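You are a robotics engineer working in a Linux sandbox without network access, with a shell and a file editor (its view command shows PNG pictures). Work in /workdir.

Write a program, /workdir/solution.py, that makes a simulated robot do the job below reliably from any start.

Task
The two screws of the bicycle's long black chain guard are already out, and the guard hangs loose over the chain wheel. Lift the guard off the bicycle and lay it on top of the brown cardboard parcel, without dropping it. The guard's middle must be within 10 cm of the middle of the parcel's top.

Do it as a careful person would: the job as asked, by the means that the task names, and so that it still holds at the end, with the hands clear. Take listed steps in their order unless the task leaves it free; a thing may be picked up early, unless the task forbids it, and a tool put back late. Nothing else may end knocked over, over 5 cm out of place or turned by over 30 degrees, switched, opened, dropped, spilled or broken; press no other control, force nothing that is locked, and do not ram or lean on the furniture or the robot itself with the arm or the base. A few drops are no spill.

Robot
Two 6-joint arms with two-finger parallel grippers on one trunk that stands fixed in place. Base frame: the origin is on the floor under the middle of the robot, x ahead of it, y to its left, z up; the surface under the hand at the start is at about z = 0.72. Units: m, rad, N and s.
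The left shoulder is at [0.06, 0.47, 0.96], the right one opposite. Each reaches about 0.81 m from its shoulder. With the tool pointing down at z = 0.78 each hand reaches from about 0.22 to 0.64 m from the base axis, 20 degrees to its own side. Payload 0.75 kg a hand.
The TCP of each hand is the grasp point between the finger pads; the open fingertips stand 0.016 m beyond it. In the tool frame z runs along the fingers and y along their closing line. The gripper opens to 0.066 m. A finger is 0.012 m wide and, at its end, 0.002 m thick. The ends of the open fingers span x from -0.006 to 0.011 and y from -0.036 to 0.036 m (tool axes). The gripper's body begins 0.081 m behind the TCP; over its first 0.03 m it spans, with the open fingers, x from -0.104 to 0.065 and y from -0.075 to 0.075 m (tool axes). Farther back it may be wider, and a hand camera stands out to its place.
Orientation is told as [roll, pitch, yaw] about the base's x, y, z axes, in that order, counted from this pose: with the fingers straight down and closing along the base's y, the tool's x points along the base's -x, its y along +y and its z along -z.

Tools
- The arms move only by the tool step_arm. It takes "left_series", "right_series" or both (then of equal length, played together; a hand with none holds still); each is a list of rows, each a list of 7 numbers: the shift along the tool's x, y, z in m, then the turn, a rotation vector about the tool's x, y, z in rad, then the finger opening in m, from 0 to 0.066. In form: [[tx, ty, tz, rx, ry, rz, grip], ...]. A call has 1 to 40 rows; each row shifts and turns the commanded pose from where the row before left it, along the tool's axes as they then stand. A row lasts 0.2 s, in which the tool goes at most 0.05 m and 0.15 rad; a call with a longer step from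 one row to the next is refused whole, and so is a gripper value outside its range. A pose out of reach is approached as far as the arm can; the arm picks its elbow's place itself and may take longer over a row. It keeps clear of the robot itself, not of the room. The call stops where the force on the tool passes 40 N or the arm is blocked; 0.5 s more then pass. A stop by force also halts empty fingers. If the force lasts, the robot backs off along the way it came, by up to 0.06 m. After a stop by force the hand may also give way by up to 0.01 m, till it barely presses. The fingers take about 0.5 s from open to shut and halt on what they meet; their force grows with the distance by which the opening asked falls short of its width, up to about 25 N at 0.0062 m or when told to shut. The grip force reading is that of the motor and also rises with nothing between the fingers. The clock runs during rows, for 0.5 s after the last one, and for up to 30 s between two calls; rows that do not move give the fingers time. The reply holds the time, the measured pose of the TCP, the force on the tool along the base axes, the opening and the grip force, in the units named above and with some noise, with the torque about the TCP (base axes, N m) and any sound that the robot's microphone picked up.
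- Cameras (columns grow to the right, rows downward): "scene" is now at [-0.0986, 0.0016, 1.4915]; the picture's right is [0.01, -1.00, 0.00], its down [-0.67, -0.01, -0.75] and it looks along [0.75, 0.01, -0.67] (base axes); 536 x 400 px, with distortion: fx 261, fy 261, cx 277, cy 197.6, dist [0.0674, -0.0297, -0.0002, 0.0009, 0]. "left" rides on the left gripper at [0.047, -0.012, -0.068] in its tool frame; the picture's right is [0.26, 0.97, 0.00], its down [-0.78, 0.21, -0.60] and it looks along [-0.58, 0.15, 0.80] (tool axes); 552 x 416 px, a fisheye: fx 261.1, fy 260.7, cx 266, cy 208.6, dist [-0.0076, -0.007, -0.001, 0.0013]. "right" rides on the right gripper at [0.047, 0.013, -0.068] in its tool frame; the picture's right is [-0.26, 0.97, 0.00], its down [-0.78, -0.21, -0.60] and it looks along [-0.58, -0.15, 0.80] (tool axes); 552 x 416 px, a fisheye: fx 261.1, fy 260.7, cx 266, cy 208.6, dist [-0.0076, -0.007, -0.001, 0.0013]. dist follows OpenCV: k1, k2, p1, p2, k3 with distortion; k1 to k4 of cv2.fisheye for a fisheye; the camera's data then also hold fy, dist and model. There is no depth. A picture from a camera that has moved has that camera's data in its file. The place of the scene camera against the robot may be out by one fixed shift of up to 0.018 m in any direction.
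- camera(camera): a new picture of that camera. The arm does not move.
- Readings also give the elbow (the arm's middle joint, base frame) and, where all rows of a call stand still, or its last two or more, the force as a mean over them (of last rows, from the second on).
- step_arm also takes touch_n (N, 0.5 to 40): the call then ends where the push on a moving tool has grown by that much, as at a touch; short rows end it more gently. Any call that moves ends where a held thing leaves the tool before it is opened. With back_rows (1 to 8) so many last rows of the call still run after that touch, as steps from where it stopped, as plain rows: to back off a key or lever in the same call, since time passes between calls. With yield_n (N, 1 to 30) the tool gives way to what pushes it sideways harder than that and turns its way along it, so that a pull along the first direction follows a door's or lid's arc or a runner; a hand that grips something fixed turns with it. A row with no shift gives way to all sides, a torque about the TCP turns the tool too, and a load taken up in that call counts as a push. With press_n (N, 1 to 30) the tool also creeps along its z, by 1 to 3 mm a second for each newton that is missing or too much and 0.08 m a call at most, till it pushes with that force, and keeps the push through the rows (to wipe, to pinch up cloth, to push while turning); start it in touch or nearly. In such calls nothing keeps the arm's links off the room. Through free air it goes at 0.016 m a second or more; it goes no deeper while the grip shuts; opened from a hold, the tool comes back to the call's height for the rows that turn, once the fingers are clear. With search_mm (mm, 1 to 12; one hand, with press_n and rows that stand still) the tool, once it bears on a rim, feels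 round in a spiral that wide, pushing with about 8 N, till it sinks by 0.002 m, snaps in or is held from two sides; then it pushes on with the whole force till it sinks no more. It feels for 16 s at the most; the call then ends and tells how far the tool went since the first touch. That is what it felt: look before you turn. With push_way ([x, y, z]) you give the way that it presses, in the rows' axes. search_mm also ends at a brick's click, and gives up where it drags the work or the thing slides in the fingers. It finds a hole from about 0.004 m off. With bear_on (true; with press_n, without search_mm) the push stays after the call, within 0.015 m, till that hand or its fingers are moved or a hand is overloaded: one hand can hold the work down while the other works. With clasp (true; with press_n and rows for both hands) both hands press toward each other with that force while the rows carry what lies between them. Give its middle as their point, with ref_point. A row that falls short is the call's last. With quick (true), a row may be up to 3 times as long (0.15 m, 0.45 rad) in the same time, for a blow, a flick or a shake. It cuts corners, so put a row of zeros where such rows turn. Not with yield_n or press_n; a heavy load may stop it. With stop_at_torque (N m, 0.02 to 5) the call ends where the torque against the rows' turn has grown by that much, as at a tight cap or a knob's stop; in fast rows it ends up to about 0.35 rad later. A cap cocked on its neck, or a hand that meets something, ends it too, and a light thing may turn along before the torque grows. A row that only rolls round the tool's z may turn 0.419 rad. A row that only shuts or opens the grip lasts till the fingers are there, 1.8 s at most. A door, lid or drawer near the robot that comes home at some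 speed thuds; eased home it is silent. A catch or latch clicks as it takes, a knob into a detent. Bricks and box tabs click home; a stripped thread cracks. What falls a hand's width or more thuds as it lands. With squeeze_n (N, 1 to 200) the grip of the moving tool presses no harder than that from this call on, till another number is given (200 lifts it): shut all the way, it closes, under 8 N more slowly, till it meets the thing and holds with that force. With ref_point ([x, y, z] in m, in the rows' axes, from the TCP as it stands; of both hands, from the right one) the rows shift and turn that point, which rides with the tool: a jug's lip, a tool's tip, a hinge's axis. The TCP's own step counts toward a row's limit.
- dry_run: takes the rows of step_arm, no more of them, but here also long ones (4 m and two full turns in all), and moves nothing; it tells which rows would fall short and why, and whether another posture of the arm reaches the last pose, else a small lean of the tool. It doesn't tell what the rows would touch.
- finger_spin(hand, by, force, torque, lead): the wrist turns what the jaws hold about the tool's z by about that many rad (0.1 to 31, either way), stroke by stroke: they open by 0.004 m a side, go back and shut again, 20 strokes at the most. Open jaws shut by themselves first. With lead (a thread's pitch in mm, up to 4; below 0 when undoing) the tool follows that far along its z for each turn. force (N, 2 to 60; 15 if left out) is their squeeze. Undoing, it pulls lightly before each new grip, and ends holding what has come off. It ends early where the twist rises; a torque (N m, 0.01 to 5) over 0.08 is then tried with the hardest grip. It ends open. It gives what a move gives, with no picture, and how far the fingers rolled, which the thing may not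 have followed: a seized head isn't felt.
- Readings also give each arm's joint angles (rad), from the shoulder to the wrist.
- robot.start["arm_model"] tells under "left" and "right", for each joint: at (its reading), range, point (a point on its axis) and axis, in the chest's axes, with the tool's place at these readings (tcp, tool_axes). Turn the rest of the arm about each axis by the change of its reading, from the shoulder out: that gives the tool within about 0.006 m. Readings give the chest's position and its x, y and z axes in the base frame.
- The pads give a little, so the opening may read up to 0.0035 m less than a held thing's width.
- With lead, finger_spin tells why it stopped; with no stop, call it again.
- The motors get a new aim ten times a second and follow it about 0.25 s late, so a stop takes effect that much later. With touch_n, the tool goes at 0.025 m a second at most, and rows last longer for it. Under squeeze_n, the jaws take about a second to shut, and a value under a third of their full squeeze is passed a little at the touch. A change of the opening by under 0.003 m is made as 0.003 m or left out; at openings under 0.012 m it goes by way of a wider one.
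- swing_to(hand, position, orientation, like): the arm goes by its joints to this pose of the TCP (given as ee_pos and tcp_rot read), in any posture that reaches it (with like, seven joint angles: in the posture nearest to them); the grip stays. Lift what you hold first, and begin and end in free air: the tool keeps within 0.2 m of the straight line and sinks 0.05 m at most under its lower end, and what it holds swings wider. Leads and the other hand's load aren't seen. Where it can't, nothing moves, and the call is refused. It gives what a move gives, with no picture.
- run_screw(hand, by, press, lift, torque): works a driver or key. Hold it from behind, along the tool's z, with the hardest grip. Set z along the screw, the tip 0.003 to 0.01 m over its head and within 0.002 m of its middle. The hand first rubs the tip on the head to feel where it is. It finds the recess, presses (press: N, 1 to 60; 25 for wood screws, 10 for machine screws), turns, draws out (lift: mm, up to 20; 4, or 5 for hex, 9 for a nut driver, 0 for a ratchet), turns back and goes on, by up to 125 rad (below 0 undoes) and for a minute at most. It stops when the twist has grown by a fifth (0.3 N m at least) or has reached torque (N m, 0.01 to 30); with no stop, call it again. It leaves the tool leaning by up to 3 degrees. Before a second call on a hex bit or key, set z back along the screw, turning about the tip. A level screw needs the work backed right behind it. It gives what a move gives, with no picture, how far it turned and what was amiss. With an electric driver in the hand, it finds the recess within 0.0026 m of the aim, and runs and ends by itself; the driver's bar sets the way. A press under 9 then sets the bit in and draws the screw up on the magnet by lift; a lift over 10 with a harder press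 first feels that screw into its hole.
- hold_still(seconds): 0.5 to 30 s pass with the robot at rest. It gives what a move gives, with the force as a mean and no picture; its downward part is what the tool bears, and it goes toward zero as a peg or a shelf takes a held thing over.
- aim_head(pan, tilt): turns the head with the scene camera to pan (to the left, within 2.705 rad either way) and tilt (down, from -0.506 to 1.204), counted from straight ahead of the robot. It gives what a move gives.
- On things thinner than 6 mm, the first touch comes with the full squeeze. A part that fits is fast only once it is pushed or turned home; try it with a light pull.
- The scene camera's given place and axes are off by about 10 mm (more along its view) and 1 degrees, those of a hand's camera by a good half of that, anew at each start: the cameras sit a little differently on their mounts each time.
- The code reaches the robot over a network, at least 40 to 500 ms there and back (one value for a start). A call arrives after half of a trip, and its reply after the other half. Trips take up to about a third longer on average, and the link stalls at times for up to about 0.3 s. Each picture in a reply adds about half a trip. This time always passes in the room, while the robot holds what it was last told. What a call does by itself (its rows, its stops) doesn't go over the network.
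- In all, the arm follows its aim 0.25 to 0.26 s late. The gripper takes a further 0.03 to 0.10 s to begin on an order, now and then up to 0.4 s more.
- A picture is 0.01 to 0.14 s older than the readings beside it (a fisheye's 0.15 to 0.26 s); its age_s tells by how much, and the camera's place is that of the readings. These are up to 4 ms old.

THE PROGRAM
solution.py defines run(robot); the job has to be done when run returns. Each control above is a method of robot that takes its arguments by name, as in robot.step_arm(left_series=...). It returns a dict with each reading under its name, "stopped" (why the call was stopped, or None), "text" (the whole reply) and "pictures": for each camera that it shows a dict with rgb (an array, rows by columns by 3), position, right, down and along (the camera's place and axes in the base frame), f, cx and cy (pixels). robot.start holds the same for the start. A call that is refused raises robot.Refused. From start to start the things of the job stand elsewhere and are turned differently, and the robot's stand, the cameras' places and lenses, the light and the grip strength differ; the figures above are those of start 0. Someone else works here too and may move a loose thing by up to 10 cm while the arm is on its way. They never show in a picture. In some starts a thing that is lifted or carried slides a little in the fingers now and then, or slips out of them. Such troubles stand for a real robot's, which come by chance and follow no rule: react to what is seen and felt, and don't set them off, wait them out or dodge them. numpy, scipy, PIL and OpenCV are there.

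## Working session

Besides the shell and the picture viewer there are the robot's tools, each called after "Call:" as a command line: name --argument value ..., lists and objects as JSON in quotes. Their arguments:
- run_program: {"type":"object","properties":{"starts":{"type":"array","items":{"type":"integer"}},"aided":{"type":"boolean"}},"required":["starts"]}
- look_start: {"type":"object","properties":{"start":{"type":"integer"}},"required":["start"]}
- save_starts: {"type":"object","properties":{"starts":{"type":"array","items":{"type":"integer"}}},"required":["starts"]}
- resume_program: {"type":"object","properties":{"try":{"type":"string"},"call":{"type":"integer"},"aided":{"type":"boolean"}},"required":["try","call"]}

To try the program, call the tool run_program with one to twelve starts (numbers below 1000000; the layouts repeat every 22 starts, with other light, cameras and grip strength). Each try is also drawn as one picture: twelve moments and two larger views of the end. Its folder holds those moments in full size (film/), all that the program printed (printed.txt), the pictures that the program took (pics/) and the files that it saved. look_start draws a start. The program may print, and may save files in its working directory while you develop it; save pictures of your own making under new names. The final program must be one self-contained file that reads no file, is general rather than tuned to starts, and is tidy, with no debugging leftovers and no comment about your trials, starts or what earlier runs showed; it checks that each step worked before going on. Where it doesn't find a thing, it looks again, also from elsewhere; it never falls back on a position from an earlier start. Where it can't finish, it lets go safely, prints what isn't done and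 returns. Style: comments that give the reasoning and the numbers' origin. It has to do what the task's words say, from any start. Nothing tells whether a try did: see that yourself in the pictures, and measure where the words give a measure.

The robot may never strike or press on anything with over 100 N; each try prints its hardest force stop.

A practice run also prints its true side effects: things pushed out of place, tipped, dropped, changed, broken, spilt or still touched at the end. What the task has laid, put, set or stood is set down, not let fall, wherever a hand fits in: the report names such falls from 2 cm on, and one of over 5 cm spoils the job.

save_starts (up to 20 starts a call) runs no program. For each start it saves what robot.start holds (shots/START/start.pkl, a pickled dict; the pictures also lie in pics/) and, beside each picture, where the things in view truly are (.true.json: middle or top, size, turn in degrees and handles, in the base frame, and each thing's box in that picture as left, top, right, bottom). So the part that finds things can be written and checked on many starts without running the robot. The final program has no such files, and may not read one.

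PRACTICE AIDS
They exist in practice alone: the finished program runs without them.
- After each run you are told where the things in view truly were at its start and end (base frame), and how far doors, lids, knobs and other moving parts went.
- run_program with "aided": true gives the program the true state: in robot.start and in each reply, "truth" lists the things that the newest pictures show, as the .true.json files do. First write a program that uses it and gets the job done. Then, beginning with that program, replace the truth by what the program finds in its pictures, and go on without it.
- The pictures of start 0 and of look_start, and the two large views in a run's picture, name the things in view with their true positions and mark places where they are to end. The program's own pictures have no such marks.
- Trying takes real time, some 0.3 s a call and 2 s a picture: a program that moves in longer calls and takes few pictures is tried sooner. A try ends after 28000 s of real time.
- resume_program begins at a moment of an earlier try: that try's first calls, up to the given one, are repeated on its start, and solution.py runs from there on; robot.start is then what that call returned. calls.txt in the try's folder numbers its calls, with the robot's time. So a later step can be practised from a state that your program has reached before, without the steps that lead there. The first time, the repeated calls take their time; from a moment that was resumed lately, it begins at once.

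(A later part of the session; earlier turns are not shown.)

```bash
cd /workdir; cp -r dev dev_bak3; wc -l dev/p*.py dev/dbgrun.py; cat dev/mk.sh; cat dev/d.sh; ls runs | tail -12
```

```text
   83 dev/p1_geom.py
  237 dev/p2_view.py
  124 dev/p3_models.py
  110 dev/p3b_models.py
  205 dev/p4_arm.py
  152 dev/p5_find.py
  131 dev/p6_hand.py
  177 dev/p7_plan.py
  383 dev/p8_job.py
   24 dev/pl.py
   83 dev/dbgrun.py
 1709 total
cd /workdir/dev; cat p1_geom.py p2_view.py p3_models.py p3b_models.py p4_arm.py p5_find.py p6_hand.py p7_plan.py p8_job.py "$@" > ../solution.py
r=$1; shift; for s in "$@"; do echo == $s; sed 's/stopped in row [0-9]* ([a-z]* hand): the force on the tool passed i/F/; s/\[\[.*\]\]//; s/  */ /g' /workdir/runs/${r}_start$s/dbg.txt | cut -c1-${W:-125} | head -${N:-45}; done
057_start443
057_start444
057_start447
057_start449
058_start463
058_start465
058_start466
058_start469
058_start471
058_start474
058_start476
058_start480
```

```bash
cd /workdir/dev; cat p7_plan.py p8_job.py
```

```text
# ---------------------------------------------------------------- choosing grasps and places

def fingers_at(tip, way, line):
    """Both tool poses whose fingers end at `tip`, point this way and close along this line."""
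    # The middle of the fingers' ends lies at x = 0.003, z = 0.017 in the tool frame.
    return [pose(axes(way, side * np.asarray(line)), tip) @ pose(position=[-0.003, 0, -0.017])
            for side in (1, -1)]


class Grasps:
    """A family of grasps in the guard's frame. Rows: cost, tools before and after closing."""

    def __init__(self, opening, widths, rolls, side, looks, rows):
        self.opening, self.widths = opening, widths     # going in, and the range once it holds
        self.rolls = np.radians(rolls)                  # at which it lays the guard down
        costs, before, after = zip(*rows)
        self.costs, self.tools = np.repeat(costs, len(before[0])), np.concatenate(before)
        self.held = inverse(np.concatenate(after))
        # On its way in the tool stops to look, (aside, back) by so much: seen from one side of the
        # closing line, the part between the fingers is not edge on.
        line = self.tools[:, :3, 1] * np.sign(self.tools[:, :3, 1] @ side)[:, None]
        self.looks = np.stack([backed(shifted(self.tools, aside * line), back) for aside, back in looks])


def edge_grasps():
    """One finger on the face and one on the flange's rim, from the flange's side.

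    On the bicycle the only room for the inner finger is at x = 0.04, between the chain stay
    and the chain wheel, and only with the hand tilted well off the chain. The camera has to
    look towards the nose: the plain tail does not show where along the guard the hand is.
    """
    rows = []
    for tilt in np.radians([22, 25, 29, 33]):
        for lean in np.radians(np.arange(-60, 41, 4)):
            square = np.array([np.sin(lean), -np.cos(lean), 0])
            way = np.cos(tilt) * square - np.sin(tilt) * Z
            line = -np.cos(tilt) * Z - np.sin(tilt) * np.minimum(square, 0)
            # The inner finger passes the rim at 7 mm and reaches 17 mm beyond it.
            depth = 0.017 / np.cos(lean) ** 0.3
            tip = [0.04, Guard.TOP, Guard.RIM] + axes(way, line) @ [0, -0.022, depth]
            rows.append((((tilt - 0.44) / 0.15) ** 2 + ((lean - 0.2) / 0.8) ** 2, fingers_at(tip, way, line)[:1],
                         fingers_at([0.04, Guard.TOP, 0] + depth * square, square, -Z)[:1]))
    return Grasps(0.058, (0.024, 0.053), [25, 30, 35, 40], Z, [(0.06, 0.1), (0, 0.055), (0, 0.022)], rows)


def flange_grasps():
    """The flange pinched from the hollow side, 20 of its 30 mm deep."""
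    rows = []
    for x in np.arange(-0.02, 0.08, 0.015):
        for lean in np.radians(np.arange(-48, 49, 12)):
            tools = fingers_at([x, Guard.TOP - 0.001, Guard.RIM + 0.02], [np.tan(lean), 0, 1], Y)
            rows.append((((x - Guard.WEIGHT[0]) / 0.05) ** 2 + (lean / 0.9) ** 2, tools, tools))
    return Grasps(0.034, (0.0012, 0.008), [180], Y, [(0.045, 0.11), (0, 0.04)], rows)


def belly_grasps():
    """The plate pinched from its free edge, opposite a hand with the edge grasp.

    In mid-air the fingers go on square and 27 mm deep. Face up on the counter the plate is only
    30 mm above it: the hand has to dip 38 degrees, and gets 20 mm between its fingers.
    """
    rows, edge = [], np.array([Guard.WEIGHT[0], -0.013, Guard.FACE])
    for dip, depth, aside in ((0, 0.027, 0), (np.radians(38), 0.02, 0.006)):
        dipped = pose(about(X, -dip), edge) @ pose(position=aside * Z - edge)
        for lean in np.radians(np.arange(-40, 41, 10)):
            tools = fingers_at(edge + depth * Y, [np.tan(lean), 1, 0], Z)[:1]
            rows.append(((lean / 0.7) ** 2 + dip, dipped @ tools, tools))
    return Grasps(0.04, (0.0012, 0.02), [210, 220, 230], Z, [(0.1, 0.1), (0.025, 0.05)], rows)


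EDGE, FLANGE, BELLY = edge_grasps(), flange_grasps(), belly_grasps()
HOVER = 0.06                        # from here the hand camera sees guard and parcel together


def tight(gap, least, ample):
    """A cost for clearance: none from `ample` on, 2 at `least`, and endless below that."""
    return np.where(gap < least, np.inf, 2 * np.clip((ample - gap) / (ample - least), 0, 1) ** 2)


def effort(start, joints):
    """A cost for the way between two postures."""
    return 0.2 * np.nan_to_num(np.abs(joints - start).sum(-1), nan=np.inf)


def unhooking(guard, bicycle):
    """Shifts of the hand that take the guard off the bicycle, counted from the grasp.

    The plate hangs behind the crank arm, and pulled outward it would only turn the crank: so
    it rises in its own plane first. The front bracket holds the nose down until the guard has
    slid some 15 mm forward.
    """
    ahead, up, away = bicycle[:3, 0], unit(Z - guard[2, 2] * guard[:3, 2]), -bicycle[:3, 1]
    steps = [[3, 32, -2], [11, 44, 2], [15, 57, 8], [16, 68, 14], [16, 68, 35], [16, 68, 60]]
    return np.array(steps) / 1000 @ [ahead, up, away]


def rate_way_in(arm, room, stages, least, ample):
    """The cost of going through these stages (a stack of tool poses each) without a stumble."""
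    q = arm.solve(stages)
    smooth = np.abs(np.diff(q, axis=0)).max((0, -1)) < 0.9
    q[:, ~smooth] = np.nan
    return 2 * arm.strain(q).max(0) + tight(room.clearance(arm, q, Arm.BODY).min(0), least, ample)


def resting_poses(family, held, opening):
    """Poses of the guard, in the parcel's frame, at which it or a finger just meets the top.

    Face down it lies flat. Face up it rests like a roof on rim and belly, 22 degrees aslant;
    a hand at the flange needs more slant, for its rail to clear the box. The cost is mainly
    the distance from the middle, and how far the guard still has to sink when it is let go.
    """
    fingers = apply(inverse(held), np.vstack(Fingers(opening).hulls()))
    points, spots, poses, costs = np.vstack([GUARD.body, fingers]), np.arange(-0.06, 0.061, 0.02), [], []
    for roll in family.rolls:
        T = standing(spots, spots, np.radians(np.arange(0, 360, 12)), pose(about(X, roll)))
        at = apply(T, points)
        T[:, 2, 3] = -np.where((np.abs(at[..., :2]) < Parcel.HALF).all(-1), at[..., 2], 1).min(1)
        weight, middle = apply(T, Guard.WEIGHT), T[:, :3, 3]
        if roll > np.pi / 2:        # it will turn flat about the flange's corner
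            middle = apply(T, [0, Guard.TOP, Guard.FACE]) - Guard.TOP * unit(T[:, :3, 1] * [1, 1, 0])
        off = np.linalg.norm(middle[:, :2], axis=1)
        good = (off < 0.061) & (np.abs(weight) < [*Parcel.HALF - 0.04, 0.032]).all(1)
        poses.append(T[good])
        costs.append(((off / 0.04) ** 2 + (weight[:, 2] / 0.025) ** 2 + 0.5 * T[:, 1, 0] ** 2)[good])
    return np.concatenate(poses), np.concatenate(costs)


def leaving(tool, family, width):
    """Tool poses on the way out from a guard that has been laid down; the fingers open first.

    Held from the side, the guard lies on the lower pad, which would drag it along. So that
    finger stays put while the other opens, tips up to 50 degrees, steeper than the guard can
    cling, and then slides out level.
    """
    if family is FLANGE:
        return np.stack([tool, backed(tool, 0.02), backed(tool, 0.05)])
    up = tool[..., :3, 1] * np.sign(tool[..., 2:3, 1])
    tip = apply(tool, np.array([0.003, 0, 0.017])) - width / 2 * up
    opened = shifted(tool, (family.opening - width) / 2 * up)
    R = turn(unit(np.cross(Z, up)) * (np.radians(50) - np.arccos(up[..., 2:])))
    tipped = pose(R, tip - (R @ tip[..., None])[..., 0]) @ opened
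    return np.stack([opened, tipped, shifted(tipped, -0.035 * unit(up * [1, 1, 0]))])


def rate_places(arm, room, parcel, family, held, opening):
    """Joint angles that lay the guard on the parcel, and their costs. The room lacks the parcel."""
    poses, costs = resting_poses(family, held, opening)
    tools = parcel @ poses @ inverse(held)
    q = arm.solve(np.concatenate([[shifted(tools, HOVER * Z), tools], leaving(tools, family, opening)]))
    body = (box_gap(apply(tools, Arm.BODY[:, :3]), *PARCEL.box(parcel)) - Arm.BODY[:, 3]).min(1)
    costs = costs + 2 * arm.strain(q).max(0) + tight(body, 0, 0.015)
    good = np.isfinite(costs) & (np.abs(np.diff(q, axis=0)).max((0, 2)) < 0.9)
    gap = np.minimum(room.clearance(arm, q[:2, good], np.vstack([Arm.BODY, GUARD.balls(held)])).min(0),
                     room.clearance(arm, q[-1, good], Arm.BODY))
    return q[1, good], costs[good] + tight(gap, 0.01, 0.05)


def best_meeting(giver, taker, room, bicycle, held):
    """Where to pass the guard in mid-air: (cost, the giver's joints, the taker's grasp)."""
    chance, count = np.random.default_rng(0), 12000
    guards = pose(Rotation.random(count, chance).as_matrix(),
                  chance.uniform([0.25, -0.25, 1.0], [0.5, 0.25, 1.35], (count, 3)))
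    tools = guards @ inverse(held)
    q = giver.arm.solve(np.stack([tools, backed(tools, 0.07)]))
    # Over the counter, which ends some 0.4 m from the bicycle, rather than over the floor.
    outside = np.maximum(-apply(inverse(bicycle), guards[:, :3, 3])[:, 1] - 0.27, 0)
    costs = 2 * giver.arm.strain(q).max(0) + effort(giver.q, q[0]) + (outside / 0.1) ** 2
    good = np.argsort(costs)[:600]
    gap = room.clearance(giver.arm, q[0, good], np.vstack([Arm.BODY, GUARD.balls(held)]))
    square = np.abs(BELLY.tools[:, 2, 2]) < 0.01
    stages = guards[good, None] @ np.stack([*BELLY.looks, BELLY.tools])[:, None, square]
    costs = ((costs[good] + tight(gap, 0.035, 0.08))[:, None] + BELLY.costs[square]
             + effort(taker.q, taker.arm.solve(stages[-1])) + rate_way_in(taker.arm, room, stages, 0.035, 0.08))
    best, number = np.unravel_index(costs.argmin(), costs.shape)
    return costs.min(), q[0, good[best]], number


# ---------------------------------------------------------------- the job

class Job:
    """What is known of the scene, and the steps that change it."""

    HEAD = np.array([-0.1, 0, 1.49])
    # How far a pose may be out (m, rad): as the head sees it, and as a hand camera last did.
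    ROUGH, FINE = [0.018] * 3 + [0.05] * 3, [0.003] * 3 + [0.01] * 3

    # Room to leave on the way (m): the first covers the cameras' and the arm's 15 mm each.
    MARGINS = 0.033, 0.022, 0.012

    def __init__(self, robot):
        self.robot = robot
        self.hands = [Hand(robot, side) for side in HANDS]
        self.bicycle = self.parcel = self.guard = None
        self.crank = Bicycle.PEDAL
        self.holder = self.family = self.held = None    # who has the guard, how, and its pose there
        self.before = None                              # a picture with the guard still hanging
        self.offset = np.zeros(3)                       # the head camera's error, once it is known

    def other(self, hand):
        return self.hands[hand is self.hands[0]]

    def load(self, hand):
        balls = hand.arm.gripper(hand.width)
        return np.vstack([balls, GUARD.balls(self.held)]) if hand is self.holder else balls

    def bulk(self, hand):
        return np.column_stack(hand.arm.balls(hand.q, self.load(hand)))

    def room(self, hand=None, parcel=True):
        """The obstacles for a hand; with no hand, only those that stay where they are."""
        balls = [BICYCLE.balls(self.bicycle, self.crank)]
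        if hand:
            balls += [self.bulk(self.other(hand))] + ([] if self.holder else [GUARD.balls(self.guard)])
        return Room(np.vstack(balls), [PARCEL.box(self.parcel)] if parcel else [])

    def hangs(self):
        """Whether the guard is upright at the chain wheel."""
        there = inverse(self.bicycle @ Bicycle.HANGING) @ self.guard
        return not self.holder and np.linalg.norm(there[:3, 3]) < 0.08 and there[1, 1] > 0.8

    def laid(self):
        """Whether the guard lies on the parcel; 8 of the 10 cm allowed leave room for error."""
        there, eye = inverse(self.parcel) @ self.guard, apply(inverse(self.parcel), self.HEAD)
        # The head is least sure of distance, so the middle is taken 1 cm above the top instead.
        middle = eye + (there[:3, 3] - eye) * (0.01 - eye[2]) / (there[2, 3] - eye[2])
        return np.linalg.norm(middle[:2]) < 0.08 and abs(there[2, 3]) < 0.045 and abs(there[2, 2]) > 0.8

    # ---- looking

    def overview(self, towards=None):
        """A head-camera picture with the robot itself masked."""
        if towards is not None:
            x, y, z = towards - self.HEAD
            self.robot.aim_head(pan=float(np.arctan2(y, x)), tilt=float(min(np.arctan2(-z, np.hypot(x, y)), 1.1)))
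        view = View(self.robot.camera(camera="scene")["pictures"]["scene"])
        view.place = shifted(view.place, self.offset)
        for hand in self.hands:
            view.hide_balls(self.bulk(hand) + [0, 0, 0, 0.015])
        view.hide(np.array([[x, y, 0.9] for x in (0.02, 0.17) for y in np.linspace(-0.58, 0.58, 9)]), 3)
        return view

    def close_view(self, hand):
        view = hand.look()
        other = self.other(hand)
        view.hide_balls(np.column_stack(other.arm.balls(other.q, other.arm.gripper(other.width))) + [0, 0, 0, 0.004])
        return view

    def bicycle_moved(self, view):
        """Looks for the bicycle. Returns whether it is not where it was."""
        seen = find_bicycle(view, self.bicycle)
        if seen is self.bicycle:
            return False
        # No hand can be inside it, so the head errs at least by the shift that leaves both clear.
        errors = standing(*[np.linspace(-0.048, 0.048, 25)] * 2, [0])[:, None, :3, 3]
        balls = np.vstack([self.bulk(hand) for hand in self.hands])
        gaps = (Room(BICYCLE.balls(seen)).gap(balls[:, :3] - errors) - balls[:, 3]).min(1)
        error = errors[(np.linalg.norm(errors[:, 0], axis=1) + 10 * np.maximum(-0.004 - gaps, 0)).argmin(), 0]
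        self.offset, view.place, seen = self.offset + error, shifted(view.place, error), shifted(seen, error)
        if self.guard is not None and self.hangs():
            self.guard = seen @ Bicycle.HANGING
        self.bicycle, self.before = seen, None
        return True

    def survey(self):
        """Finds the bicycle, the parcel and the loose guard, turning the head if need be."""
        parcel, found = None, []
        first = None if self.guard is None else self.guard[:3, 3]
        for towards in (first, [0.55, 0, 0.9], [0.45, -0.4, 0.9], [0.45, 0.4, 0.9]):
            view = self.overview(None if towards is None else np.array(towards))
            self.bicycle_moved(view)
            parcel = find_parcel(view) if parcel is None else parcel
            if self.bicycle is not None and parcel is not None:
                found.append((*find_guard(view, self.bicycle, parcel, self.guard, self.before), view))
                if found[-1][0] > 1.38:
                    break
        score, guard, view = max(found, key=lambda find: find[0], default=(0, None, None))
        if score < 1.15:
            raise Setback("the bicycle, the parcel or the guard is not to be seen")
        self.parcel, self.guard = parcel, guard
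        if not self.hangs():        # a falling guard can turn the crank
            view.hide_balls(GUARD.balls(guard) + [0, 0, 0, 0.015])
            self.crank = find_crank(view, self.bicycle, self.crank)
        else:
            self.before = view
        DBG.survey(self, view, score)

    def sight(self, hand, doubt, pivot):
        """Corrects the guard's pose by a hand-camera picture. Returns how far it was out."""
        view, hangs = self.close_view(hand), self.hangs()
        if hangs:
            seen, support = align(view, LIT_GUARD, self.guard, doubt, pivot)
        else:
            seen, support = align_turned(view, GUARD, self.guard, doubt, pivot, X)
        DBG.fit('see', hand, view, seen, support, 'lit' if hangs else 'guard')
        if support < (0.5 if doubt is self.FINE else 0.6):
            return np.inf
        error, self.guard = apply(seen, pivot) - apply(self.guard, pivot), seen
        if hangs:       # the hand's measure is good to millimetres, the head's to centimetres
            self.offset, self.before.place = self.offset + error, shifted(self.before.place, error)
            self.bicycle = shifted(self.bicycle, apply(seen, pivot) - apply(self.bicycle @ Bicycle.HANGING, pivot))
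        return np.linalg.norm(error)

    def check_hold(self):
        """Measures where the guard sits in the fingers."""
        hand = self.holder
        view = self.close_view(hand)
        self.guard = hand.tool @ self.held
        if not hand.holds:
            self.holder = None
            raise Setback("the guard has left the hand")
        # It can slide along the pads and swing about the closing line, but hardly otherwise.
        pivot, line = inverse(self.held)[:3, 3], np.abs(self.held[1, :3])
        doubt = np.r_[0.005 - 0.003 * line, 0.035 + 0.08 * line]
        seen, support = align_turned(view, HELD_GUARD, self.guard, doubt, pivot, self.held[1, :3])
        DBG.fit('hold', hand, view, seen, support)
        if support > 0.55:
            self.guard, self.held = seen, inverse(hand.tool) @ seen

    # ---- moving

    def expect(self, stopped):
        if stopped:
            raise Setback("the arm stopped: " + stopped)

    def route(self, hand, joints):
        """A way round the obstacles to these joint angles, and paces that suit its width."""
        arm, room, load = hand.arm, self.room(hand), self.load(hand)
        for margin in () if np.isnan(joints).any() else self.MARGINS:
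            way = find_way(arm, room, load, hand.q, joints, margin)
            if way is not None:
                most = Hand.STEADY if hand is self.holder else Hand.FAST
                return way[1:], np.interp(room.clearance(arm, way[1:], load), [0.015, 0.05], [Hand.SLOW, most])
        raise Setback("there is no free way for the arm")

    def travel(self, hand, joints, watchful=False):
        """Takes a hand to these joint angles; if watchful, with an eye on the bicycle."""
        for attempt in range(4):
            start, (way, paces) = hand.tool, self.route(hand, joints)
            for leg in np.array_split(np.arange(len(way)), min(3, len(way)) if watchful else 1):
                stopped = hand.follow(way[leg], 1.5 * Hand.SLOW if attempt else paces[leg])
                if watchful and self.bicycle_moved(self.overview()):
                    raise Setback("the bicycle has been moved")
                if stopped:
                    break
            if not hand.dragged(stopped, start, attempt):
                break
        self.expect(stopped)

    def withdraw(self, hand):
        """Opens an empty hand, draws it back along its fingers and takes it out of the way."""
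        if np.abs(hand.q - hand.home).max() > 0.1:
            if hand.opening == 0:
                hand.grip(self.family.opening)
            room, load = self.room(hand), self.load(hand)
            if room.clearance(hand.arm, hand.q, load) < 0.02:
                hand.slide(backed(hand.tool, 0.07), 2 * Hand.SLOW)
            costs = tight(room.clearance(hand.arm, Arm.RESTS, load), 0, 0.06)
            hand.home = Arm.RESTS[(costs + np.abs(Arm.RESTS[:, :2] - [0, -0.34]).sum(1) / 4).argmin()]
            self.travel(hand, hand.home)

    def grasp(self, hand, family, number, doubt):
        """Closes in on the guard under the hand camera's eye and takes hold of it."""
        tool, (first, *later) = family.tools[number], family.looks[:, number]
        hand.grip(family.opening)
        self.travel(hand, hand.arm.solve(self.guard @ first), watchful=not self.holder)
        for _ in range(4):
            out = self.sight(hand, doubt, tool[:3, 3])
            if out < 0.012:
                break
            doubt = doubt if np.isinf(out) else np.multiply(self.FINE, 2)
            self.expect(hand.settle(backed(self.guard @ first, 0.02 * np.isinf(out))))
        else:
            raise Setback("the guard is not where the hand expected it")
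        for look in later:
            self.expect(hand.settle(self.guard @ look))
            # Only beside the chain wheel is it so tight that each of these looks has to succeed.
            if self.sight(hand, self.FINE, tool[:3, 3]) > 0.012 and family is EDGE:
                raise Setback("the guard is not where the hand expected it")
        self.expect(hand.settle(self.guard @ tool))
        self.family = family
        hand.grip(0, 15 if self.hangs() else 200)
        if not family.widths[0] < hand.width < family.widths[1]:
            raise Setback("the fingers missed the guard")
        self.holder, self.held = hand, family.held[number]

    def place(self, hand, family, held, width, start, haste=1):
        """The best way to lay the guard down from the posture `start`: (cost, tool pose)."""
        joints, costs = rate_places(hand.arm, self.room(parcel=False), self.parcel, family, held, width)
        costs = costs + haste * effort(start, joints)
        if not np.isfinite(costs).any():
            return np.inf, None
        return costs.min(), hand.arm.links(joints[costs.argmin()])[0]

    def relay(self, hand):
        """What it costs this hand to pass the guard on and have the other one lay it down."""
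        other = self.other(hand)
        return 1.8 + self.place(other, BELLY, BELLY.held[BELLY.costs.argmin()], 0.003, other.q)[0]

    def parcel_moved(self):
        """Looks at the parcel again. Returns whether it is not where it was."""
        view = self.overview(self.parcel[:3, 3])
        seen = find_parcel(view)
        DBG.fit('parcel', None, view, seen if seen is not None else self.parcel, seen is not None, 'parcel')
        if seen is None:
            return False
        moved, self.parcel = np.linalg.norm(seen[:2, 3] - self.parcel[:2, 3]) > 0.025, seen
        return moved

    # ---- the steps

    def pick(self):
        """Takes the guard with the hand that does it best, the way to the parcel counted in."""
        options, hangs, room = [], self.hangs(), self.room()
        out = unhooking(self.guard, self.bicycle) if hangs else [0.03 * Z]
        relays = {hand: self.relay(hand) for hand in self.hands}
        for hand, family in product(self.hands, [EDGE] if hangs else [FLANGE, BELLY]):
            tools = self.guard @ family.tools
            joints = hand.arm.solve(tools)
            stages = np.stack([*self.guard @ family.looks, tools, *(shifted(tools, by) for by in out)])
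            costs = family.costs + 0.5 * effort(hand.q, joints) + rate_way_in(hand.arm, self.room(hand), stages, -0.008, 0.02)
            if not hangs:       # the fingertips need room too; the head's centimetre is allowed for
                tips = room.gap(apply(tools, [[0.003, side * family.opening / 2, 0.017] for side in (1, -1)]))
                costs += tight(tips.min(1) + max(TABLE - apply(self.guard, GUARD.body)[:, 2].min(), 0), -0.008, 0.005)
            # Grasps that differ in posture are weighed for as long as one could still win.
            while costs.min() + 0.5 < min((option[0] for option in options), default=np.inf):
                number = costs.argmin()
                later, _ = self.place(hand, family, family.held[number], 0.03, joints[number])
                options.append((costs[number] + 0.5 * min(later, relays[hand], 20), hand, family, number))
                costs[np.abs(joints - joints[number]).max(1) < 0.25] = np.inf
        if not options:
            raise Setback("no hand can get at the guard")
        _, hand, family, number = min(options, key=lambda option: option[0])
        DBG.say('pick', hand.side, 'EFB'[[EDGE, FLANGE, BELLY].index(family)], number, np.round([o[0] for o in options], 1))
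        self.grasp(hand, family, number, self.ROUGH)
        if hangs:
            self.unhook(hand)
        else:
            self.lift(hand)

    def lift(self, hand):
        """Raises a guard that was lying: straight up, or aslant where that gains room."""
        self.expect(hand.slide(shifted(hand.tool, 0.03 * Z), Hand.SLOW))
        goals = shifted(hand.tool, [[x, y, 0.03] for x, y in product((0, -0.06, 0.06), repeat=2)])
        gaps = self.room(hand).clearance(hand.arm, hand.arm.solve(goals), self.load(hand))
        self.expect(hand.slide(goals[np.minimum(gaps, 0.035).argmax()], 2 * Hand.SLOW))

    def unhook(self, hand):
        """Lifts the guard off the bicycle."""
        grasped = hand.tool
        raised, *way = shifted(grasped, unhooking(self.guard, self.bicycle))
        stopped = hand.settle(raised, 0.008)      # in the light grip it pivots about its nose
        DBG.step(self, hand, raised, stopped)
        hand.grip(0)
        for more in np.outer([0, 0.008, 0.016], self.bicycle[:3, 0] + Z):
            for goal in way:
                stopped = hand.slide(shifted(goal, more), Hand.SLOW)
                DBG.step(self, hand, shifted(goal, more), stopped)
            # Held by the bicycle it sits askew in the fingers; once free, they shut to its 30 mm.
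            if not stopped and hand.width < 0.034:
                return
        for goal in raised, grasped:
            hand.slide(goal, Hand.SLOW)
        self.holder = None
        raise Setback("the guard did not come free")

    def hand_over(self):
        """Passes the guard in mid-air to the other hand, which takes it by the belly."""
        giver, taker, family = self.holder, self.other(self.holder), self.family
        cost, joints, number = best_meeting(giver, taker, self.room(), self.bicycle, self.held)
        if np.isinf(cost):
            raise Setback("the hands cannot meet")
        DBG.say('meet', round(cost, 1), number, np.round(giver.arm.links(joints)[0] @ self.held, 2)[:3].T.tolist())
        self.travel(giver, joints)
        self.check_hold()
        self.grasp(taker, BELLY, number, [0.012] * 3 + [0.08] * 3)
        giver.grip(family.opening)
        self.expect(giver.slide(backed(giver.tool, 0.07), 2 * Hand.SLOW))
        self.check_hold()
        self.withdraw(giver)

    def carry(self):
        """Brings the guard over the parcel; the other hand takes over if it does that far better."""
        hand = self.holder
        cost, goal = self.place(hand, self.family, self.held, hand.width, hand.q)
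        DBG.say('cost', round(cost, 1))
        if self.family is not BELLY and cost > self.relay(hand):
            self.hand_over()
            return self.carry()
        if goal is None:
            raise Setback("the parcel is out of reach")
        DBG.place(self, goal, cost)
        self.travel(hand, hand.arm.solve(shifted(goal, HOVER * Z)))

    def lay(self):
        """Carries the guard over the parcel, sets it down and slips the fingers out."""
        self.check_hold()
        self.parcel_moved()
        for _ in range(3):
            self.carry()
            if not self.parcel_moved():
                break
        hand = self.holder
        self.check_hold()
        cost, goal = self.place(hand, self.family, self.held, hand.width, hand.q, haste=4)
        if goal is None:
            raise Setback("the parcel is out of reach")
        DBG.place(self, goal, cost)
        self.travel(hand, hand.arm.solve(shifted(goal, 0.04 * Z)))
        self.expect(hand.settle(shifted(goal, 0.025 * Z)))
        stopped = hand.slide(shifted(goal, -0.004 * Z), Hand.SLOW)
        DBG.step(self, hand, goal, stopped)
        self.guard, self.holder, hand.opening = hand.tool @ self.held, None, self.family.opening
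        for goal in leaving(hand.tool, self.family, hand.width):
            stopped = hand.slide(goal, Hand.SLOW)
            DBG.step(self, hand, goal, stopped)
        hand.slide(shifted(hand.tool, 0.08 * Z), Hand.STEADY)
        DBG.step(self, hand, hand.tool, None)

    def advance(self):
        """One round from whatever state things are in. Returns whether the job is done."""
        if self.bicycle is not None:
            self.bicycle_moved(self.overview())
        for hand in self.hands:
            if hand is not self.holder:
                self.withdraw(hand)
        if not self.holder:
            self.survey()
            if self.laid():
                return True
            self.pick()
        self.lay()
        return False

    def give_up(self):
        """Lowers a guard that is still held until it meets something, lets go and draws back."""
        hand, self.holder = self.holder, None
        if hand:
            hand.send(shifted(hand.aim, -np.outer(np.arange(0, hand.tool[2, 3] - TABLE, 0.01), Z)), touch_n=15)
            self.guard = hand.tool @ self.held
        for hand in self.hands:
            self.withdraw(hand)


def run(robot):
    job = Job(robot)
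    for _ in range(DBG.ROUNDS):
        try:
            if job.advance():
                print("The guard lies on the parcel.")
                return
        except (Setback, robot.Refused) as why:
            print("Setback:", why)
            DBG.say("SETBACK", why)
    try:
        job.give_up()
    except (Setback, robot.Refused) as why:
        print("A hand stays where it is:", why)
    print("Not done: the guard was not seen lying on the parcel.")
```

```bash
cd /workdir/dev; cat p1_geom.py p2_view.py p3_models.py
```

```text
from itertools import product

import cv2
import numpy as np
from numpy.linalg import inv as inverse
from scipy.ndimage import map_coordinates
from scipy.optimize import minimize
from scipy.spatial import cKDTree
from scipy.spatial.transform import Rotation

X, Y, Z = np.eye(3)
HANDS = ("left", "right")
DOWN = np.diag([-1.0, 1, -1])                # tool axes at a read orientation of zero
TABLE = 0.72                                # height of the counter (robot's description)


# ---------------------------------------------------------------- poses (4 x 4 matrices)

def unit(v):
    v = np.asarray(v, float)
    return v / (np.linalg.norm(v, axis=-1, keepdims=True) + 1e-12)


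def pose(rotation=np.eye(3), position=(0, 0, 0)):
    """One pose, or a stack of them where either part is a stack."""
    T = np.zeros(np.broadcast_shapes(np.shape(rotation)[:-2], np.shape(position)[:-1]) + (4, 4))
    T[..., :3, :3], T[..., :3, 3], T[..., 3, 3] = rotation, position, 1
    return T


def turn(vector):
    vector = np.asarray(vector, float)
    return Rotation.from_rotvec(vector.reshape(-1, 3)).as_matrix().reshape(vector.shape + (3,))


def turn_of(rotation):
    return Rotation.from_matrix(rotation).as_rotvec()


def about(axis, angles):
    return turn(np.multiply.outer(angles, axis))


def apply(T, points):
    """Points carried by one pose, or by each pose of a stack."""
    points = np.asarray(points)
    moved = np.atleast_2d(points) @ np.swapaxes(T[..., :3, :3], -1, -2) + T[..., None, :3, 3]
    return moved[..., 0, :] if points.ndim == 1 else moved


def shifted(T, by):
    return pose(T[..., :3, :3], T[..., :3, 3] + by)


def backed(tool, by):
    """The tool drawn back along its fingers."""
    return shifted(tool, -by * tool[..., :3, 2])


def axes(z, y):
    """The rotation with this z axis whose y axis is nearest to y."""
    z = unit(z)
    x = unit(np.cross(y, z))
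    return np.column_stack([x, np.cross(z, x), z])


def nudged(T, steps, pivot):
    """T after steps (shift, turn about pivot), all in T's own axes; one step or a stack."""
    steps = np.asarray(steps)
    R = turn(steps[..., 3:])
    return T @ pose(R, steps[..., :3] + pivot - R @ pivot)


def along(corners, step):
    """Evenly spaced points on a polyline, and the direction at each."""
    corners = np.asarray(corners, float)
    legs = np.diff(corners, axis=0)
    run = np.r_[0, np.cumsum(np.linalg.norm(legs, axis=1))]
    count = max(1, round(run[-1] / step))
    at = (np.arange(count) + 0.5) * run[-1] / count
    points = np.column_stack([np.interp(at, run, c) for c in corners.T])
    return points, unit(legs[np.searchsorted(run, at) - 1])


# ---------------------------------------------------------------- pictures

BINS = 16                                   # directions of an edge's bright side


class View:
    """One picture, its lens, and maps of its edges."""

    def __init__(self, picture):
        self.lens, self.fisheye = picture, picture.get("model") == "fisheye"
        frame = np.column_stack([picture["right"], picture["down"], picture["along"]])
        self.place = pose(Rotation.from_matrix(frame).as_matrix(), picture["position"])
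        rgb = np.asarray(picture["rgb"], np.float32)
        self.height, self.width = rgb.shape[:2]
        self.usable = np.zeros(rgb.shape[:2], np.uint8)
        self.usable[2:-2, 2:-2] = 1
        if self.fisheye:                        # its picture is black beyond 285 px
            v, u = np.indices(rgb.shape[:2])
            self.usable[np.hypot(u - picture["cx"], v - picture["cy"]) > 278] = 0
        # The counter is white marble, so the brightest tenth gives exposure and colour cast.
        grey = rgb.mean(2)
        white = rgb[grey >= np.percentile(grey[self.usable > 0], 90)].mean(0)
        self.colour = cv2.GaussianBlur(rgb / (white + 1), (0, 0), 1.0)
        self.grey = self.colour.mean(2)
        # Cardboard: red exceeds blue by 0.11 to 0.17 of the sum, and green lies half way.
        red, green, blue = np.moveaxis(self.colour, -1, 0)
        warmth = (red - blue) / (3 * self.grey + 0.05)
        self.cardboard = (np.clip((warmth - 0.05) / 0.04, 0, 1) * (self.grey > 0.24)
                          * (np.abs(green - 0.55 * red - 0.45 * blue) < 0.27 * (red - blue)))
        # Gold on black: a spot, under 30 px wide, that is warmer than all around it.
        spots = cv2.morphologyEx(cv2.GaussianBlur(red - blue, (0, 0), 2), cv2.MORPH_TOPHAT, np.ones((31, 31)))
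        self.gold = cv2.GaussianBlur(np.clip(spots / 0.06, 0, 1), (0, 0), 3)
        # The root lifts the weak edges between black parts.
        lifted = np.sqrt(self.grey + 0.01)
        self.slope = [cv2.Sobel(lifted, cv2.CV_32F, *d, scale=1 / 8) for d in ((1, 0), (0, 1))]
        self.fields = {}

    @property
    def eye(self):
        return self.place[:3, 3]

    def project(self, points):
        """Pixels of base-frame points; what the lens cannot see lands far outside."""
        k = self.lens["dist"]
        x, y, z = np.moveaxis((points - self.eye) @ self.place[:3, :3], -1, 0)
        if self.fisheye:
            r = np.hypot(x, y) + 1e-9
            angle = np.minimum(np.arctan2(r, z), 1.5)
            a2 = angle * angle
            gain = angle * (1 + a2 * (k[0] + a2 * (k[1] + a2 * (k[2] + a2 * k[3])))) / r
            u, v = x * gain, y * gain
        else:
            z = np.maximum(z, 1e-3)
            x, y = x / z, y / z
            r2 = np.minimum(x * x + y * y, 2.5)     # the polynomial folds back farther out
            gain = 1 + r2 * (k[0] + r2 * (k[1] + r2 * k[4]))
            u = x * gain + 2 * k[2] * x * y + k[3] * (r2 + 2 * x * x)
            v = y * gain + 2 * k[3] * x * y + k[2] * (r2 + 2 * y * y)
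        return np.stack([self.lens["f"] * u + self.lens["cx"],
                         self.lens["fy"] * v + self.lens["cy"]], -1)

    def rays(self, pixels):
        """Base-frame directions of pixels."""
        lens = self.lens
        K = np.array([[lens["f"], 0, lens["cx"]], [0, lens["fy"], lens["cy"]], [0, 0, 1]])
        model = cv2.fisheye if self.fisheye else cv2
        flat = model.undistortPoints(np.asarray(pixels, float).reshape(-1, 1, 2), K,
                                     np.asarray(lens["dist"], float))[:, 0]
        return unit(np.column_stack([flat, np.ones(len(flat))])) @ self.place[:3, :3].T

    def cell(self, pixels):
        """Row and column of pixels; those outside fall on the unusable border."""
        return (np.clip(pixels[..., 1] + 0.5, 0, self.height - 1).astype(int),
                np.clip(pixels[..., 0] + 0.5, 0, self.width - 1).astype(int))

    def sees(self, points):
        return self.usable[self.cell(self.project(points))] > 0

    def bright(self, points):
        """The share of points that lie on something too bright to be black paint."""
        cells = self.cell(self.project(points))
        return (np.clip((self.grey[cells] - 0.45) * 5, 0, 1) * self.usable[cells]).mean(-1)

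    def hide_balls(self, balls):
        """Marks balls, given as rows (x, y, z, radius), as blocking the view."""
        for ball, at in zip(balls, self.project(balls[:, :3])):
            x, y, z = (ball[:3] - self.eye) @ self.place[:3, :3]
            if z > 0 and np.abs(at).max() < 2000:
                size = self.lens["f"] * ball[3] / np.linalg.norm([x, y, z])
                cv2.circle(self.usable, tuple(map(int, at)), int(size), 0, -1)
        self.fields = {}

    def hide(self, points, margin):
        """Marks the hull of these points, widened by margin (px), as blocking the view."""
        hull = cv2.convexHull(np.clip(self.project(points), -3000, 3000).astype(np.int32))
        cv2.fillConvexPoly(self.usable, hull, 0)
        cv2.polylines(self.usable, [hull], True, 0, 2 * margin)
        self.fields = {}

    def field(self, spread):
        """Per direction: how well an edge within about `spread` px supports an outline."""
        if not self.fields:
            gx, gy = self.slope
            size = np.hypot(gx, gy) + 1e-9
            v, u = np.indices(size.shape, np.float32)
            crest = np.ones(size.shape, bool)
            for side in (1, -1):
                crest &= size >= cv2.remap(size, u + side * gx / size, v + side * gy / size,
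                                           cv2.INTER_LINEAR)
            # Saturating at a step of some 4 % of white makes faint and strong edges count alike.
            strength = crest * self.usable * size ** 2 / (size ** 2 + 0.014 ** 2)
            bearing = np.arctan2(gy, gx)
            lobes = np.array([strength * np.exp(12 * (np.cos(bearing - b * 2 * np.pi / BINS) - 1))
                              for b in range(BINS)], np.float32)
            # The background is mostly, but not always, the brighter side.
            self.fields[0] = lobes + 0.6 * np.roll(lobes, BINS // 2, 0)
        if spread not in self.fields:
            lobes = np.array([cv2.GaussianBlur(m, (0, 0), spread) for m in self.fields[0]])
            lobes = np.minimum(lobes * spread * 2.5, 1)
            lobes -= 0.7 * lobes.mean(0)            # clutter fits every direction, so none
            lobes[:, self.usable == 0] = 0.15       # hidden parts speak neither for nor against
            self.fields[spread] = lobes
        return self.fields[spread]


def edge_strip(corners, outward, step):
    """Rows (point, direction, outward direction) along an edge of a model."""
    points, ahead = along(corners, step)
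    out = outward(points, ahead) if callable(outward) else np.broadcast_to(outward, points.shape)
    return np.stack([points, ahead, out], 1)


def outline(view, edges, T):
    """Pixels, outward normals and pixels per metre of model edges at one pose or a stack."""
    at = view.project(apply(T, edges[:, 0]))
    ahead = view.project(apply(T, edges[:, 0] + 1e-3 * edges[:, 1])) - at
    out = view.project(apply(T, edges[:, 0] + 1e-3 * edges[:, 2])) - at
    normal = unit(ahead[..., ::-1] * [1, -1])
    normal *= np.where((normal * out).sum(-1, keepdims=True) < 0, -1, 1)
    return at, normal, 1e3 * np.linalg.norm(ahead, axis=-1)


def bin_of(normal):
    return np.round(np.arctan2(normal[..., 1], normal[..., 0]) * BINS / 2 / np.pi).astype(int) % BINS


def thinned(view, edges, T, count):
    """At most `count` edge points in sight, spread evenly over the picture."""
    at, _, scale = outline(view, edges, T)
    run = np.cumsum(scale * view.usable[view.cell(at)])
    if run[-1] <= 0:
        return edges[:0]
    return edges[np.unique(np.searchsorted(run, (np.arange(count) + 0.5) * run[-1] / count))]


def leverage(view, edges, T, pivot):
    """Outline, and how many pixels each point moves outward per unit of each step of T."""
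    at, normal, _ = outline(view, edges, T)
    moved = view.project(apply(nudged(T, 1e-4 * np.eye(6), pivot), edges[:, 0]))
    return at, normal, ((moved - at) * normal).sum(-1).T / 1e-4


def nearest_edges(view, at, normal, reach):
    """Offset (px) along each normal of the best edge within reach, and its weight."""
    offsets = np.arange(-reach - 1, reach + 1.01, 0.5)
    tangent = normal[:, ::-1] * [1, -1]
    grid = (at[:, None, None] + offsets[:, None, None] * normal[:, None, None]
            + np.arange(-2, 3)[:, None] * tangent[:, None, None])
    gx, gy = (map_coordinates(s, [grid[..., 1], grid[..., 0]], order=1).mean(2) for s in view.slope)
    across = gx * normal[:, :1] + gy * normal[:, 1:]
    size = np.abs(across)
    before, peak, after = size[:, :-2], size[:, 1:-1], size[:, 2:]
    weight = (peak ** 2 / (peak ** 2 + 0.01 ** 2) * (peak >= before) * (peak >= after)
              * (peak / (np.hypot(gx, gy)[:, 1:-1] + 1e-9)) ** 8
              * np.where(across[:, 1:-1] > 0, 1, 0.7) * np.exp(-(offsets[1:-1] / reach) ** 2))
    best = np.arange(len(at)), weight.argmax(1)
    fine = 0.25 * (after - before)[best] / ((2 * peak - before - after)[best] + 1e-9)
    return offsets[1:-1][best[1]] + np.clip(fine, -0.25, 0.25), weight[best] * view.usable[view.cell(at)]


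def align(view, model, T, doubt, pivot=np.zeros(3), spreads=(8, 5, 3, 2), swarm=2500):
    """Moves a model from about T until its outline lies on the picture's edges.

    `doubt` holds the standard deviations of T (shift, turn about pivot; own axes). A swarm
    of poses is narrowed on ever sharper edge maps, which gets past the bicycle's many false
    edges; least squares then gives the last fraction of a pixel. Returns the pose and the
    share of the outline that edges bear out.
    """
    doubt, pivot = np.asarray(doubt, float), np.asarray(pivot, float)
    prior = np.diag(doubt ** -2.0)
    chance = np.random.default_rng(0)
    steps = chance.normal(size=(3 * swarm, 6)) * doubt
    steps[0] = 0
    best = steps[0]
    for spread in np.repeat(spreads, 2):
        now = nudged(T, best, pivot)
        edges = thinned(view, model.edges(apply(inverse(now), view.eye)), now, 110)
        if len(edges) < 12:
            return T, 0.0
        _, normal, lever = leverage(view, edges, now, pivot)
        poses = nudged(T, steps, pivot)
        cells = view.cell(view.project(apply(poses, edges[:, 0])))
        merit = view.field(spread)[(bin_of(normal), *cells)].mean(1)
        merit -= model.misfit(view, poses) + 0.004 * ((steps / doubt) ** 2).sum(1)
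        leaders = steps[np.argsort(-merit)[:swarm // 40]]
        best = leaders[0]
        # Offspring scatter such that their outlines move by about the present spread.
        scatter = np.linalg.inv(lever.T @ lever / len(lever) / (0.4 * spread) ** 2 + 4 * prior)
        steps = np.vstack([leaders, np.repeat(leaders, 40, 0)
                           + chance.normal(size=(40 * len(leaders), 6)) @ np.linalg.cholesky(scatter).T])
    for reach in (4, 3, 3, 2, 2, 2):
        now = nudged(T, best, pivot)
        edges = thinned(view, model.edges(apply(inverse(now), view.eye)), now, 250)
        if len(edges) < 12:
            return T, 0.0
        at, normal, lever = leverage(view, edges, now, pivot)
        offset, weight = nearest_edges(view, at, normal, reach)
        # Neighbouring points err together, so each counts as if it were 3 px uncertain.
        trust = lever.T * weight / (1 + (2 * offset / reach) ** 2) / 3.0 ** 2
        best = best + np.linalg.solve(trust @ lever + prior, trust @ offset - prior @ best)
    # A short piece of outline fits almost anywhere; the guard's is 180 px or more from the head
    # and 420 px or more from a hand.
    length = 6 * len(np.unique(np.round(at / 6), axis=0)) / (420 if view.fisheye else 180)
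    return nudged(T, best, pivot), np.mean((weight > 0.25) & (np.abs(offset) < 1.5)) * min(length, 1)


def align_turned(view, model, T, doubt, pivot, axis):
    """Like align, for a thing that may also have swung far about an axis (its own frame)."""
    seen, support = align(view, model, T, doubt, pivot)
    if support > 0.7:
        return seen, support
    fits = [align(view, model, nudged(T, np.r_[0, 0, 0, angle * axis], pivot), 2 * np.asarray(doubt), pivot, swarm=800)
            for angle in np.arange(-0.9, 1, 0.3)]
    other = max(fits, key=lambda fit: fit[1])
    return other if other[1] > support + 0.1 else (seen, support)


# ---------------------------------------------------------------- shapes

class Fingers:
    """The fingertips' outline as the hand camera sees it, in the tool frame."""

    def __init__(self, opening):
        self.opening = opening

    def side(self, sign, points):
        return (np.asarray(points) + [0, self.opening / 2, 0]) * [1, sign, 1]

    def edges(self, eye):
        # Measured in hand-camera pictures: the back of a finger, its end, the edge of its pad.
        lines = (([[0.0085, 0.0022, 0.0174], [0.0162, 0.0177, -0.02]], X + Y),
                 ([[0.0085, 0, 0.0174], [-0.001, 0, 0.0174]], Z),
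                 ([[-0.001, 0, 0.0174], [-0.0214, 0.0054, -0.04]], -X - Y))
        return np.concatenate([edge_strip(self.side(s, line), out * [1, s, 1], 0.001)
                               for s in (1, -1) for line, out in lines])

    def hulls(self):
        """Point sets whose hulls cover the fingers: a wedge and a root for each."""
        wedge = [[0.0085, 0, 0.0174], [-0.001, 0, 0.0174], [0.0085, 0.0022, 0.0174],
                 [0.018, 0.002, -0.026], [0.018, 0.021, -0.026], [-0.017, 0.004, -0.026]]
        root = [[x, y, z] for x in (-0.028, 0.025) for y in (0.007, 0.029) for z in (-0.06, -0.1)]
        root = wedge[3:] + root + [[0.025, y, -0.035] for y in (0.007, 0.029)]
        return [self.side(s, part) for s in (1, -1) for part in (wedge, root)]

    def misfit(self, view, poses):
        return 0.0


class Guard:
    """The chain guard: a flat plate shaped like a hockey stick, with a flange along its top.

    Its frame lies in the middle of its 0.498 x 0.111 x 0.031 m box: x to the curved nose,
    y to the flange, z out of the lettered face. The outline was measured in close pictures.
    """

    FACE, RIM, TOP, ROUND = 0.0155, -0.0145, 0.0555, 0.005
    WEIGHT = np.array([0.025, 0.026, 0.01])     # the centroid of plate and flange
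    BACK = np.array([[-0.249, 0.044], [-0.248, 0.05], [-0.2424, 0.0555], [0.138, 0.0555]]
                    + [[0.138 + 0.111 * np.sin(a), -0.0555 + 0.111 * np.cos(a)]
                       for a in np.radians(np.arange(10, 91, 10))])
    BELLY = np.array([[0.249, -0.0555], [0.2166, -0.0555], [0.2056, -0.035], [0.19, -0.018],
                      [0.166, -0.0016], [0.145, 0.005], [0.124, 0.006], [0.108, -0.003],
                      [0.094, -0.0204], [0, -0.01], [-0.1, 0.0053], [-0.18, 0.023],
                      [-0.243, 0.0373], [-0.249, 0.044]])

    LOGO = np.array([0.084, 0.0215, FACE])      # a gold hexagon, 22 x 16 mm, beside the lettering

    def __init__(self, lit=False, dark=True):
        """`lit`: it hangs upright, so the glossy flange is much brighter than the face.

        `dark`: it looks black, which it does not at the glancing view of the hand that holds it.
        """
        self.lit, self.dark = lit, dark

        def left_of(points, ahead):
            return np.cross(Z, ahead)

        def at(line, z):
            return np.column_stack([line, np.full(len(line), z)])

        self.bend = edge_strip(at(self.BACK, self.FACE - self.ROUND), left_of, 0.002)
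        self.bend[:, 0] -= self.ROUND * self.bend[:, 2]         # the axis of the rounded corner
        self.sheet = np.concatenate([
            edge_strip(at(self.BACK, self.RIM), -Z, 0.002),
            edge_strip(at(self.BELLY, self.FACE), left_of, 0.002)] + [
            edge_strip([[*end, self.RIM], [*end, self.FACE - self.ROUND]], -Y, 0.002)
            for end in self.BACK[[0, -1]]])
        sixths = np.radians(np.arange(0, 361, 60))
        hexagon = self.LOGO[:2] + np.column_stack([0.011 * np.cos(sixths), 0.009 * np.sin(sixths)])
        self.print = np.concatenate([edge_strip(at(line, self.FACE), left_of, 0.001) for line in (
            hexagon, [[0.066, 0.029], [-0.006, 0.029]], [[0.007, 0.0135], [0.054, 0.0135]])])
        self.plate = np.vstack([self.BACK, self.BELLY]).astype(np.float32)
        spine = self.bend[5::12]
        self.inside = np.vstack([spine[:, 0] - 0.004 * spine[:, 2] + self.ROUND * Z,
                                 spine[4:, 0] - 0.024 * spine[4:, 2] + self.ROUND * Z])
        self.body = np.vstack([self.sheet[::5, 0], self.bend[::5, 0], self.inside])

    def balls(self, T):
        """Rows (x, y, z, radius) that cover the guard at T."""
        points = apply(T, self.body[::3])
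        return np.column_stack([points, np.full(len(points), 0.005)])

    def covered(self, points, eye):
        """Which points the guard's own plate or flange hides from the eye."""
        sight = unit(eye - points)
        run = (self.FACE - points[:, 2]) / sight[:, 2]
        hidden = np.array([r > 0.004 and cv2.pointPolygonTest(self.plate, tuple(p), False) > 0
                           for r, p in zip(run, points[:, :2] + run[:, None] * sight[:, :2])])
        legs, gap = np.diff(self.BACK, axis=0), self.BACK[:-1] - points[:, None, :2]
        cross = sight[:, :1] * legs[:, 1] - sight[:, 1:2] * legs[:, 0] + 1e-12
        run = (gap[..., 0] * legs[:, 1] - gap[..., 1] * legs[:, 0]) / cross
        share = (gap[..., 0] * sight[:, 1:2] - gap[..., 1] * sight[:, :1]) / cross
        depth = points[:, 2:] + run * sight[:, 2:]
        return hidden | ((run > 0.004) & (share >= 0) & (share <= 1)
                         & (depth > self.RIM) & (depth < self.FACE - self.ROUND)).any(1)

    def edges(self, eye):
        """The edges in sight; the rounded corner counts where it is the silhouette, or lit."""
        centre, ahead, out = np.moveaxis(self.bend, 1, 0)
        sight = eye - centre
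        graze = unit(np.cross(ahead, sight))
        graze *= np.sign((graze * (out + Z)).sum(1, keepdims=True))
        flange, face = (sight * out).sum(1) > self.ROUND, eye[2] > self.FACE
        edges = [self.sheet, np.stack([centre + self.ROUND * graze, ahead, graze], 1)[flange != face]]
        for i in np.flatnonzero(np.diff(flange[10:])) + 10:     # where the flange curves out of sight
            top = centre[i] + self.ROUND * out[i]
            edges.append(edge_strip([top, [*top[:2], self.RIM]], out[i], 0.002))
        if self.lit and face:
            edges.append(np.stack([centre + self.ROUND * unit(out + Z), ahead, out - Z], 1)[flange])
        if self.lit and unit(eye - self.LOGO)[2] > 0.2:
            edges.append(self.print)
        edges = np.concatenate(edges)
        return edges[~self.covered(edges[:, 0], eye)]

    def misfit(self, view, poses):
        cost = view.bright(apply(poses, self.inside)) * self.dark
        if self.lit and unit(apply(inverse(poses[0]), view.eye) - self.LOGO)[2] > 0.2:
            cost -= 0.2 * view.gold[view.cell(view.project(apply(poses, self.LOGO)))]
        return cost
```

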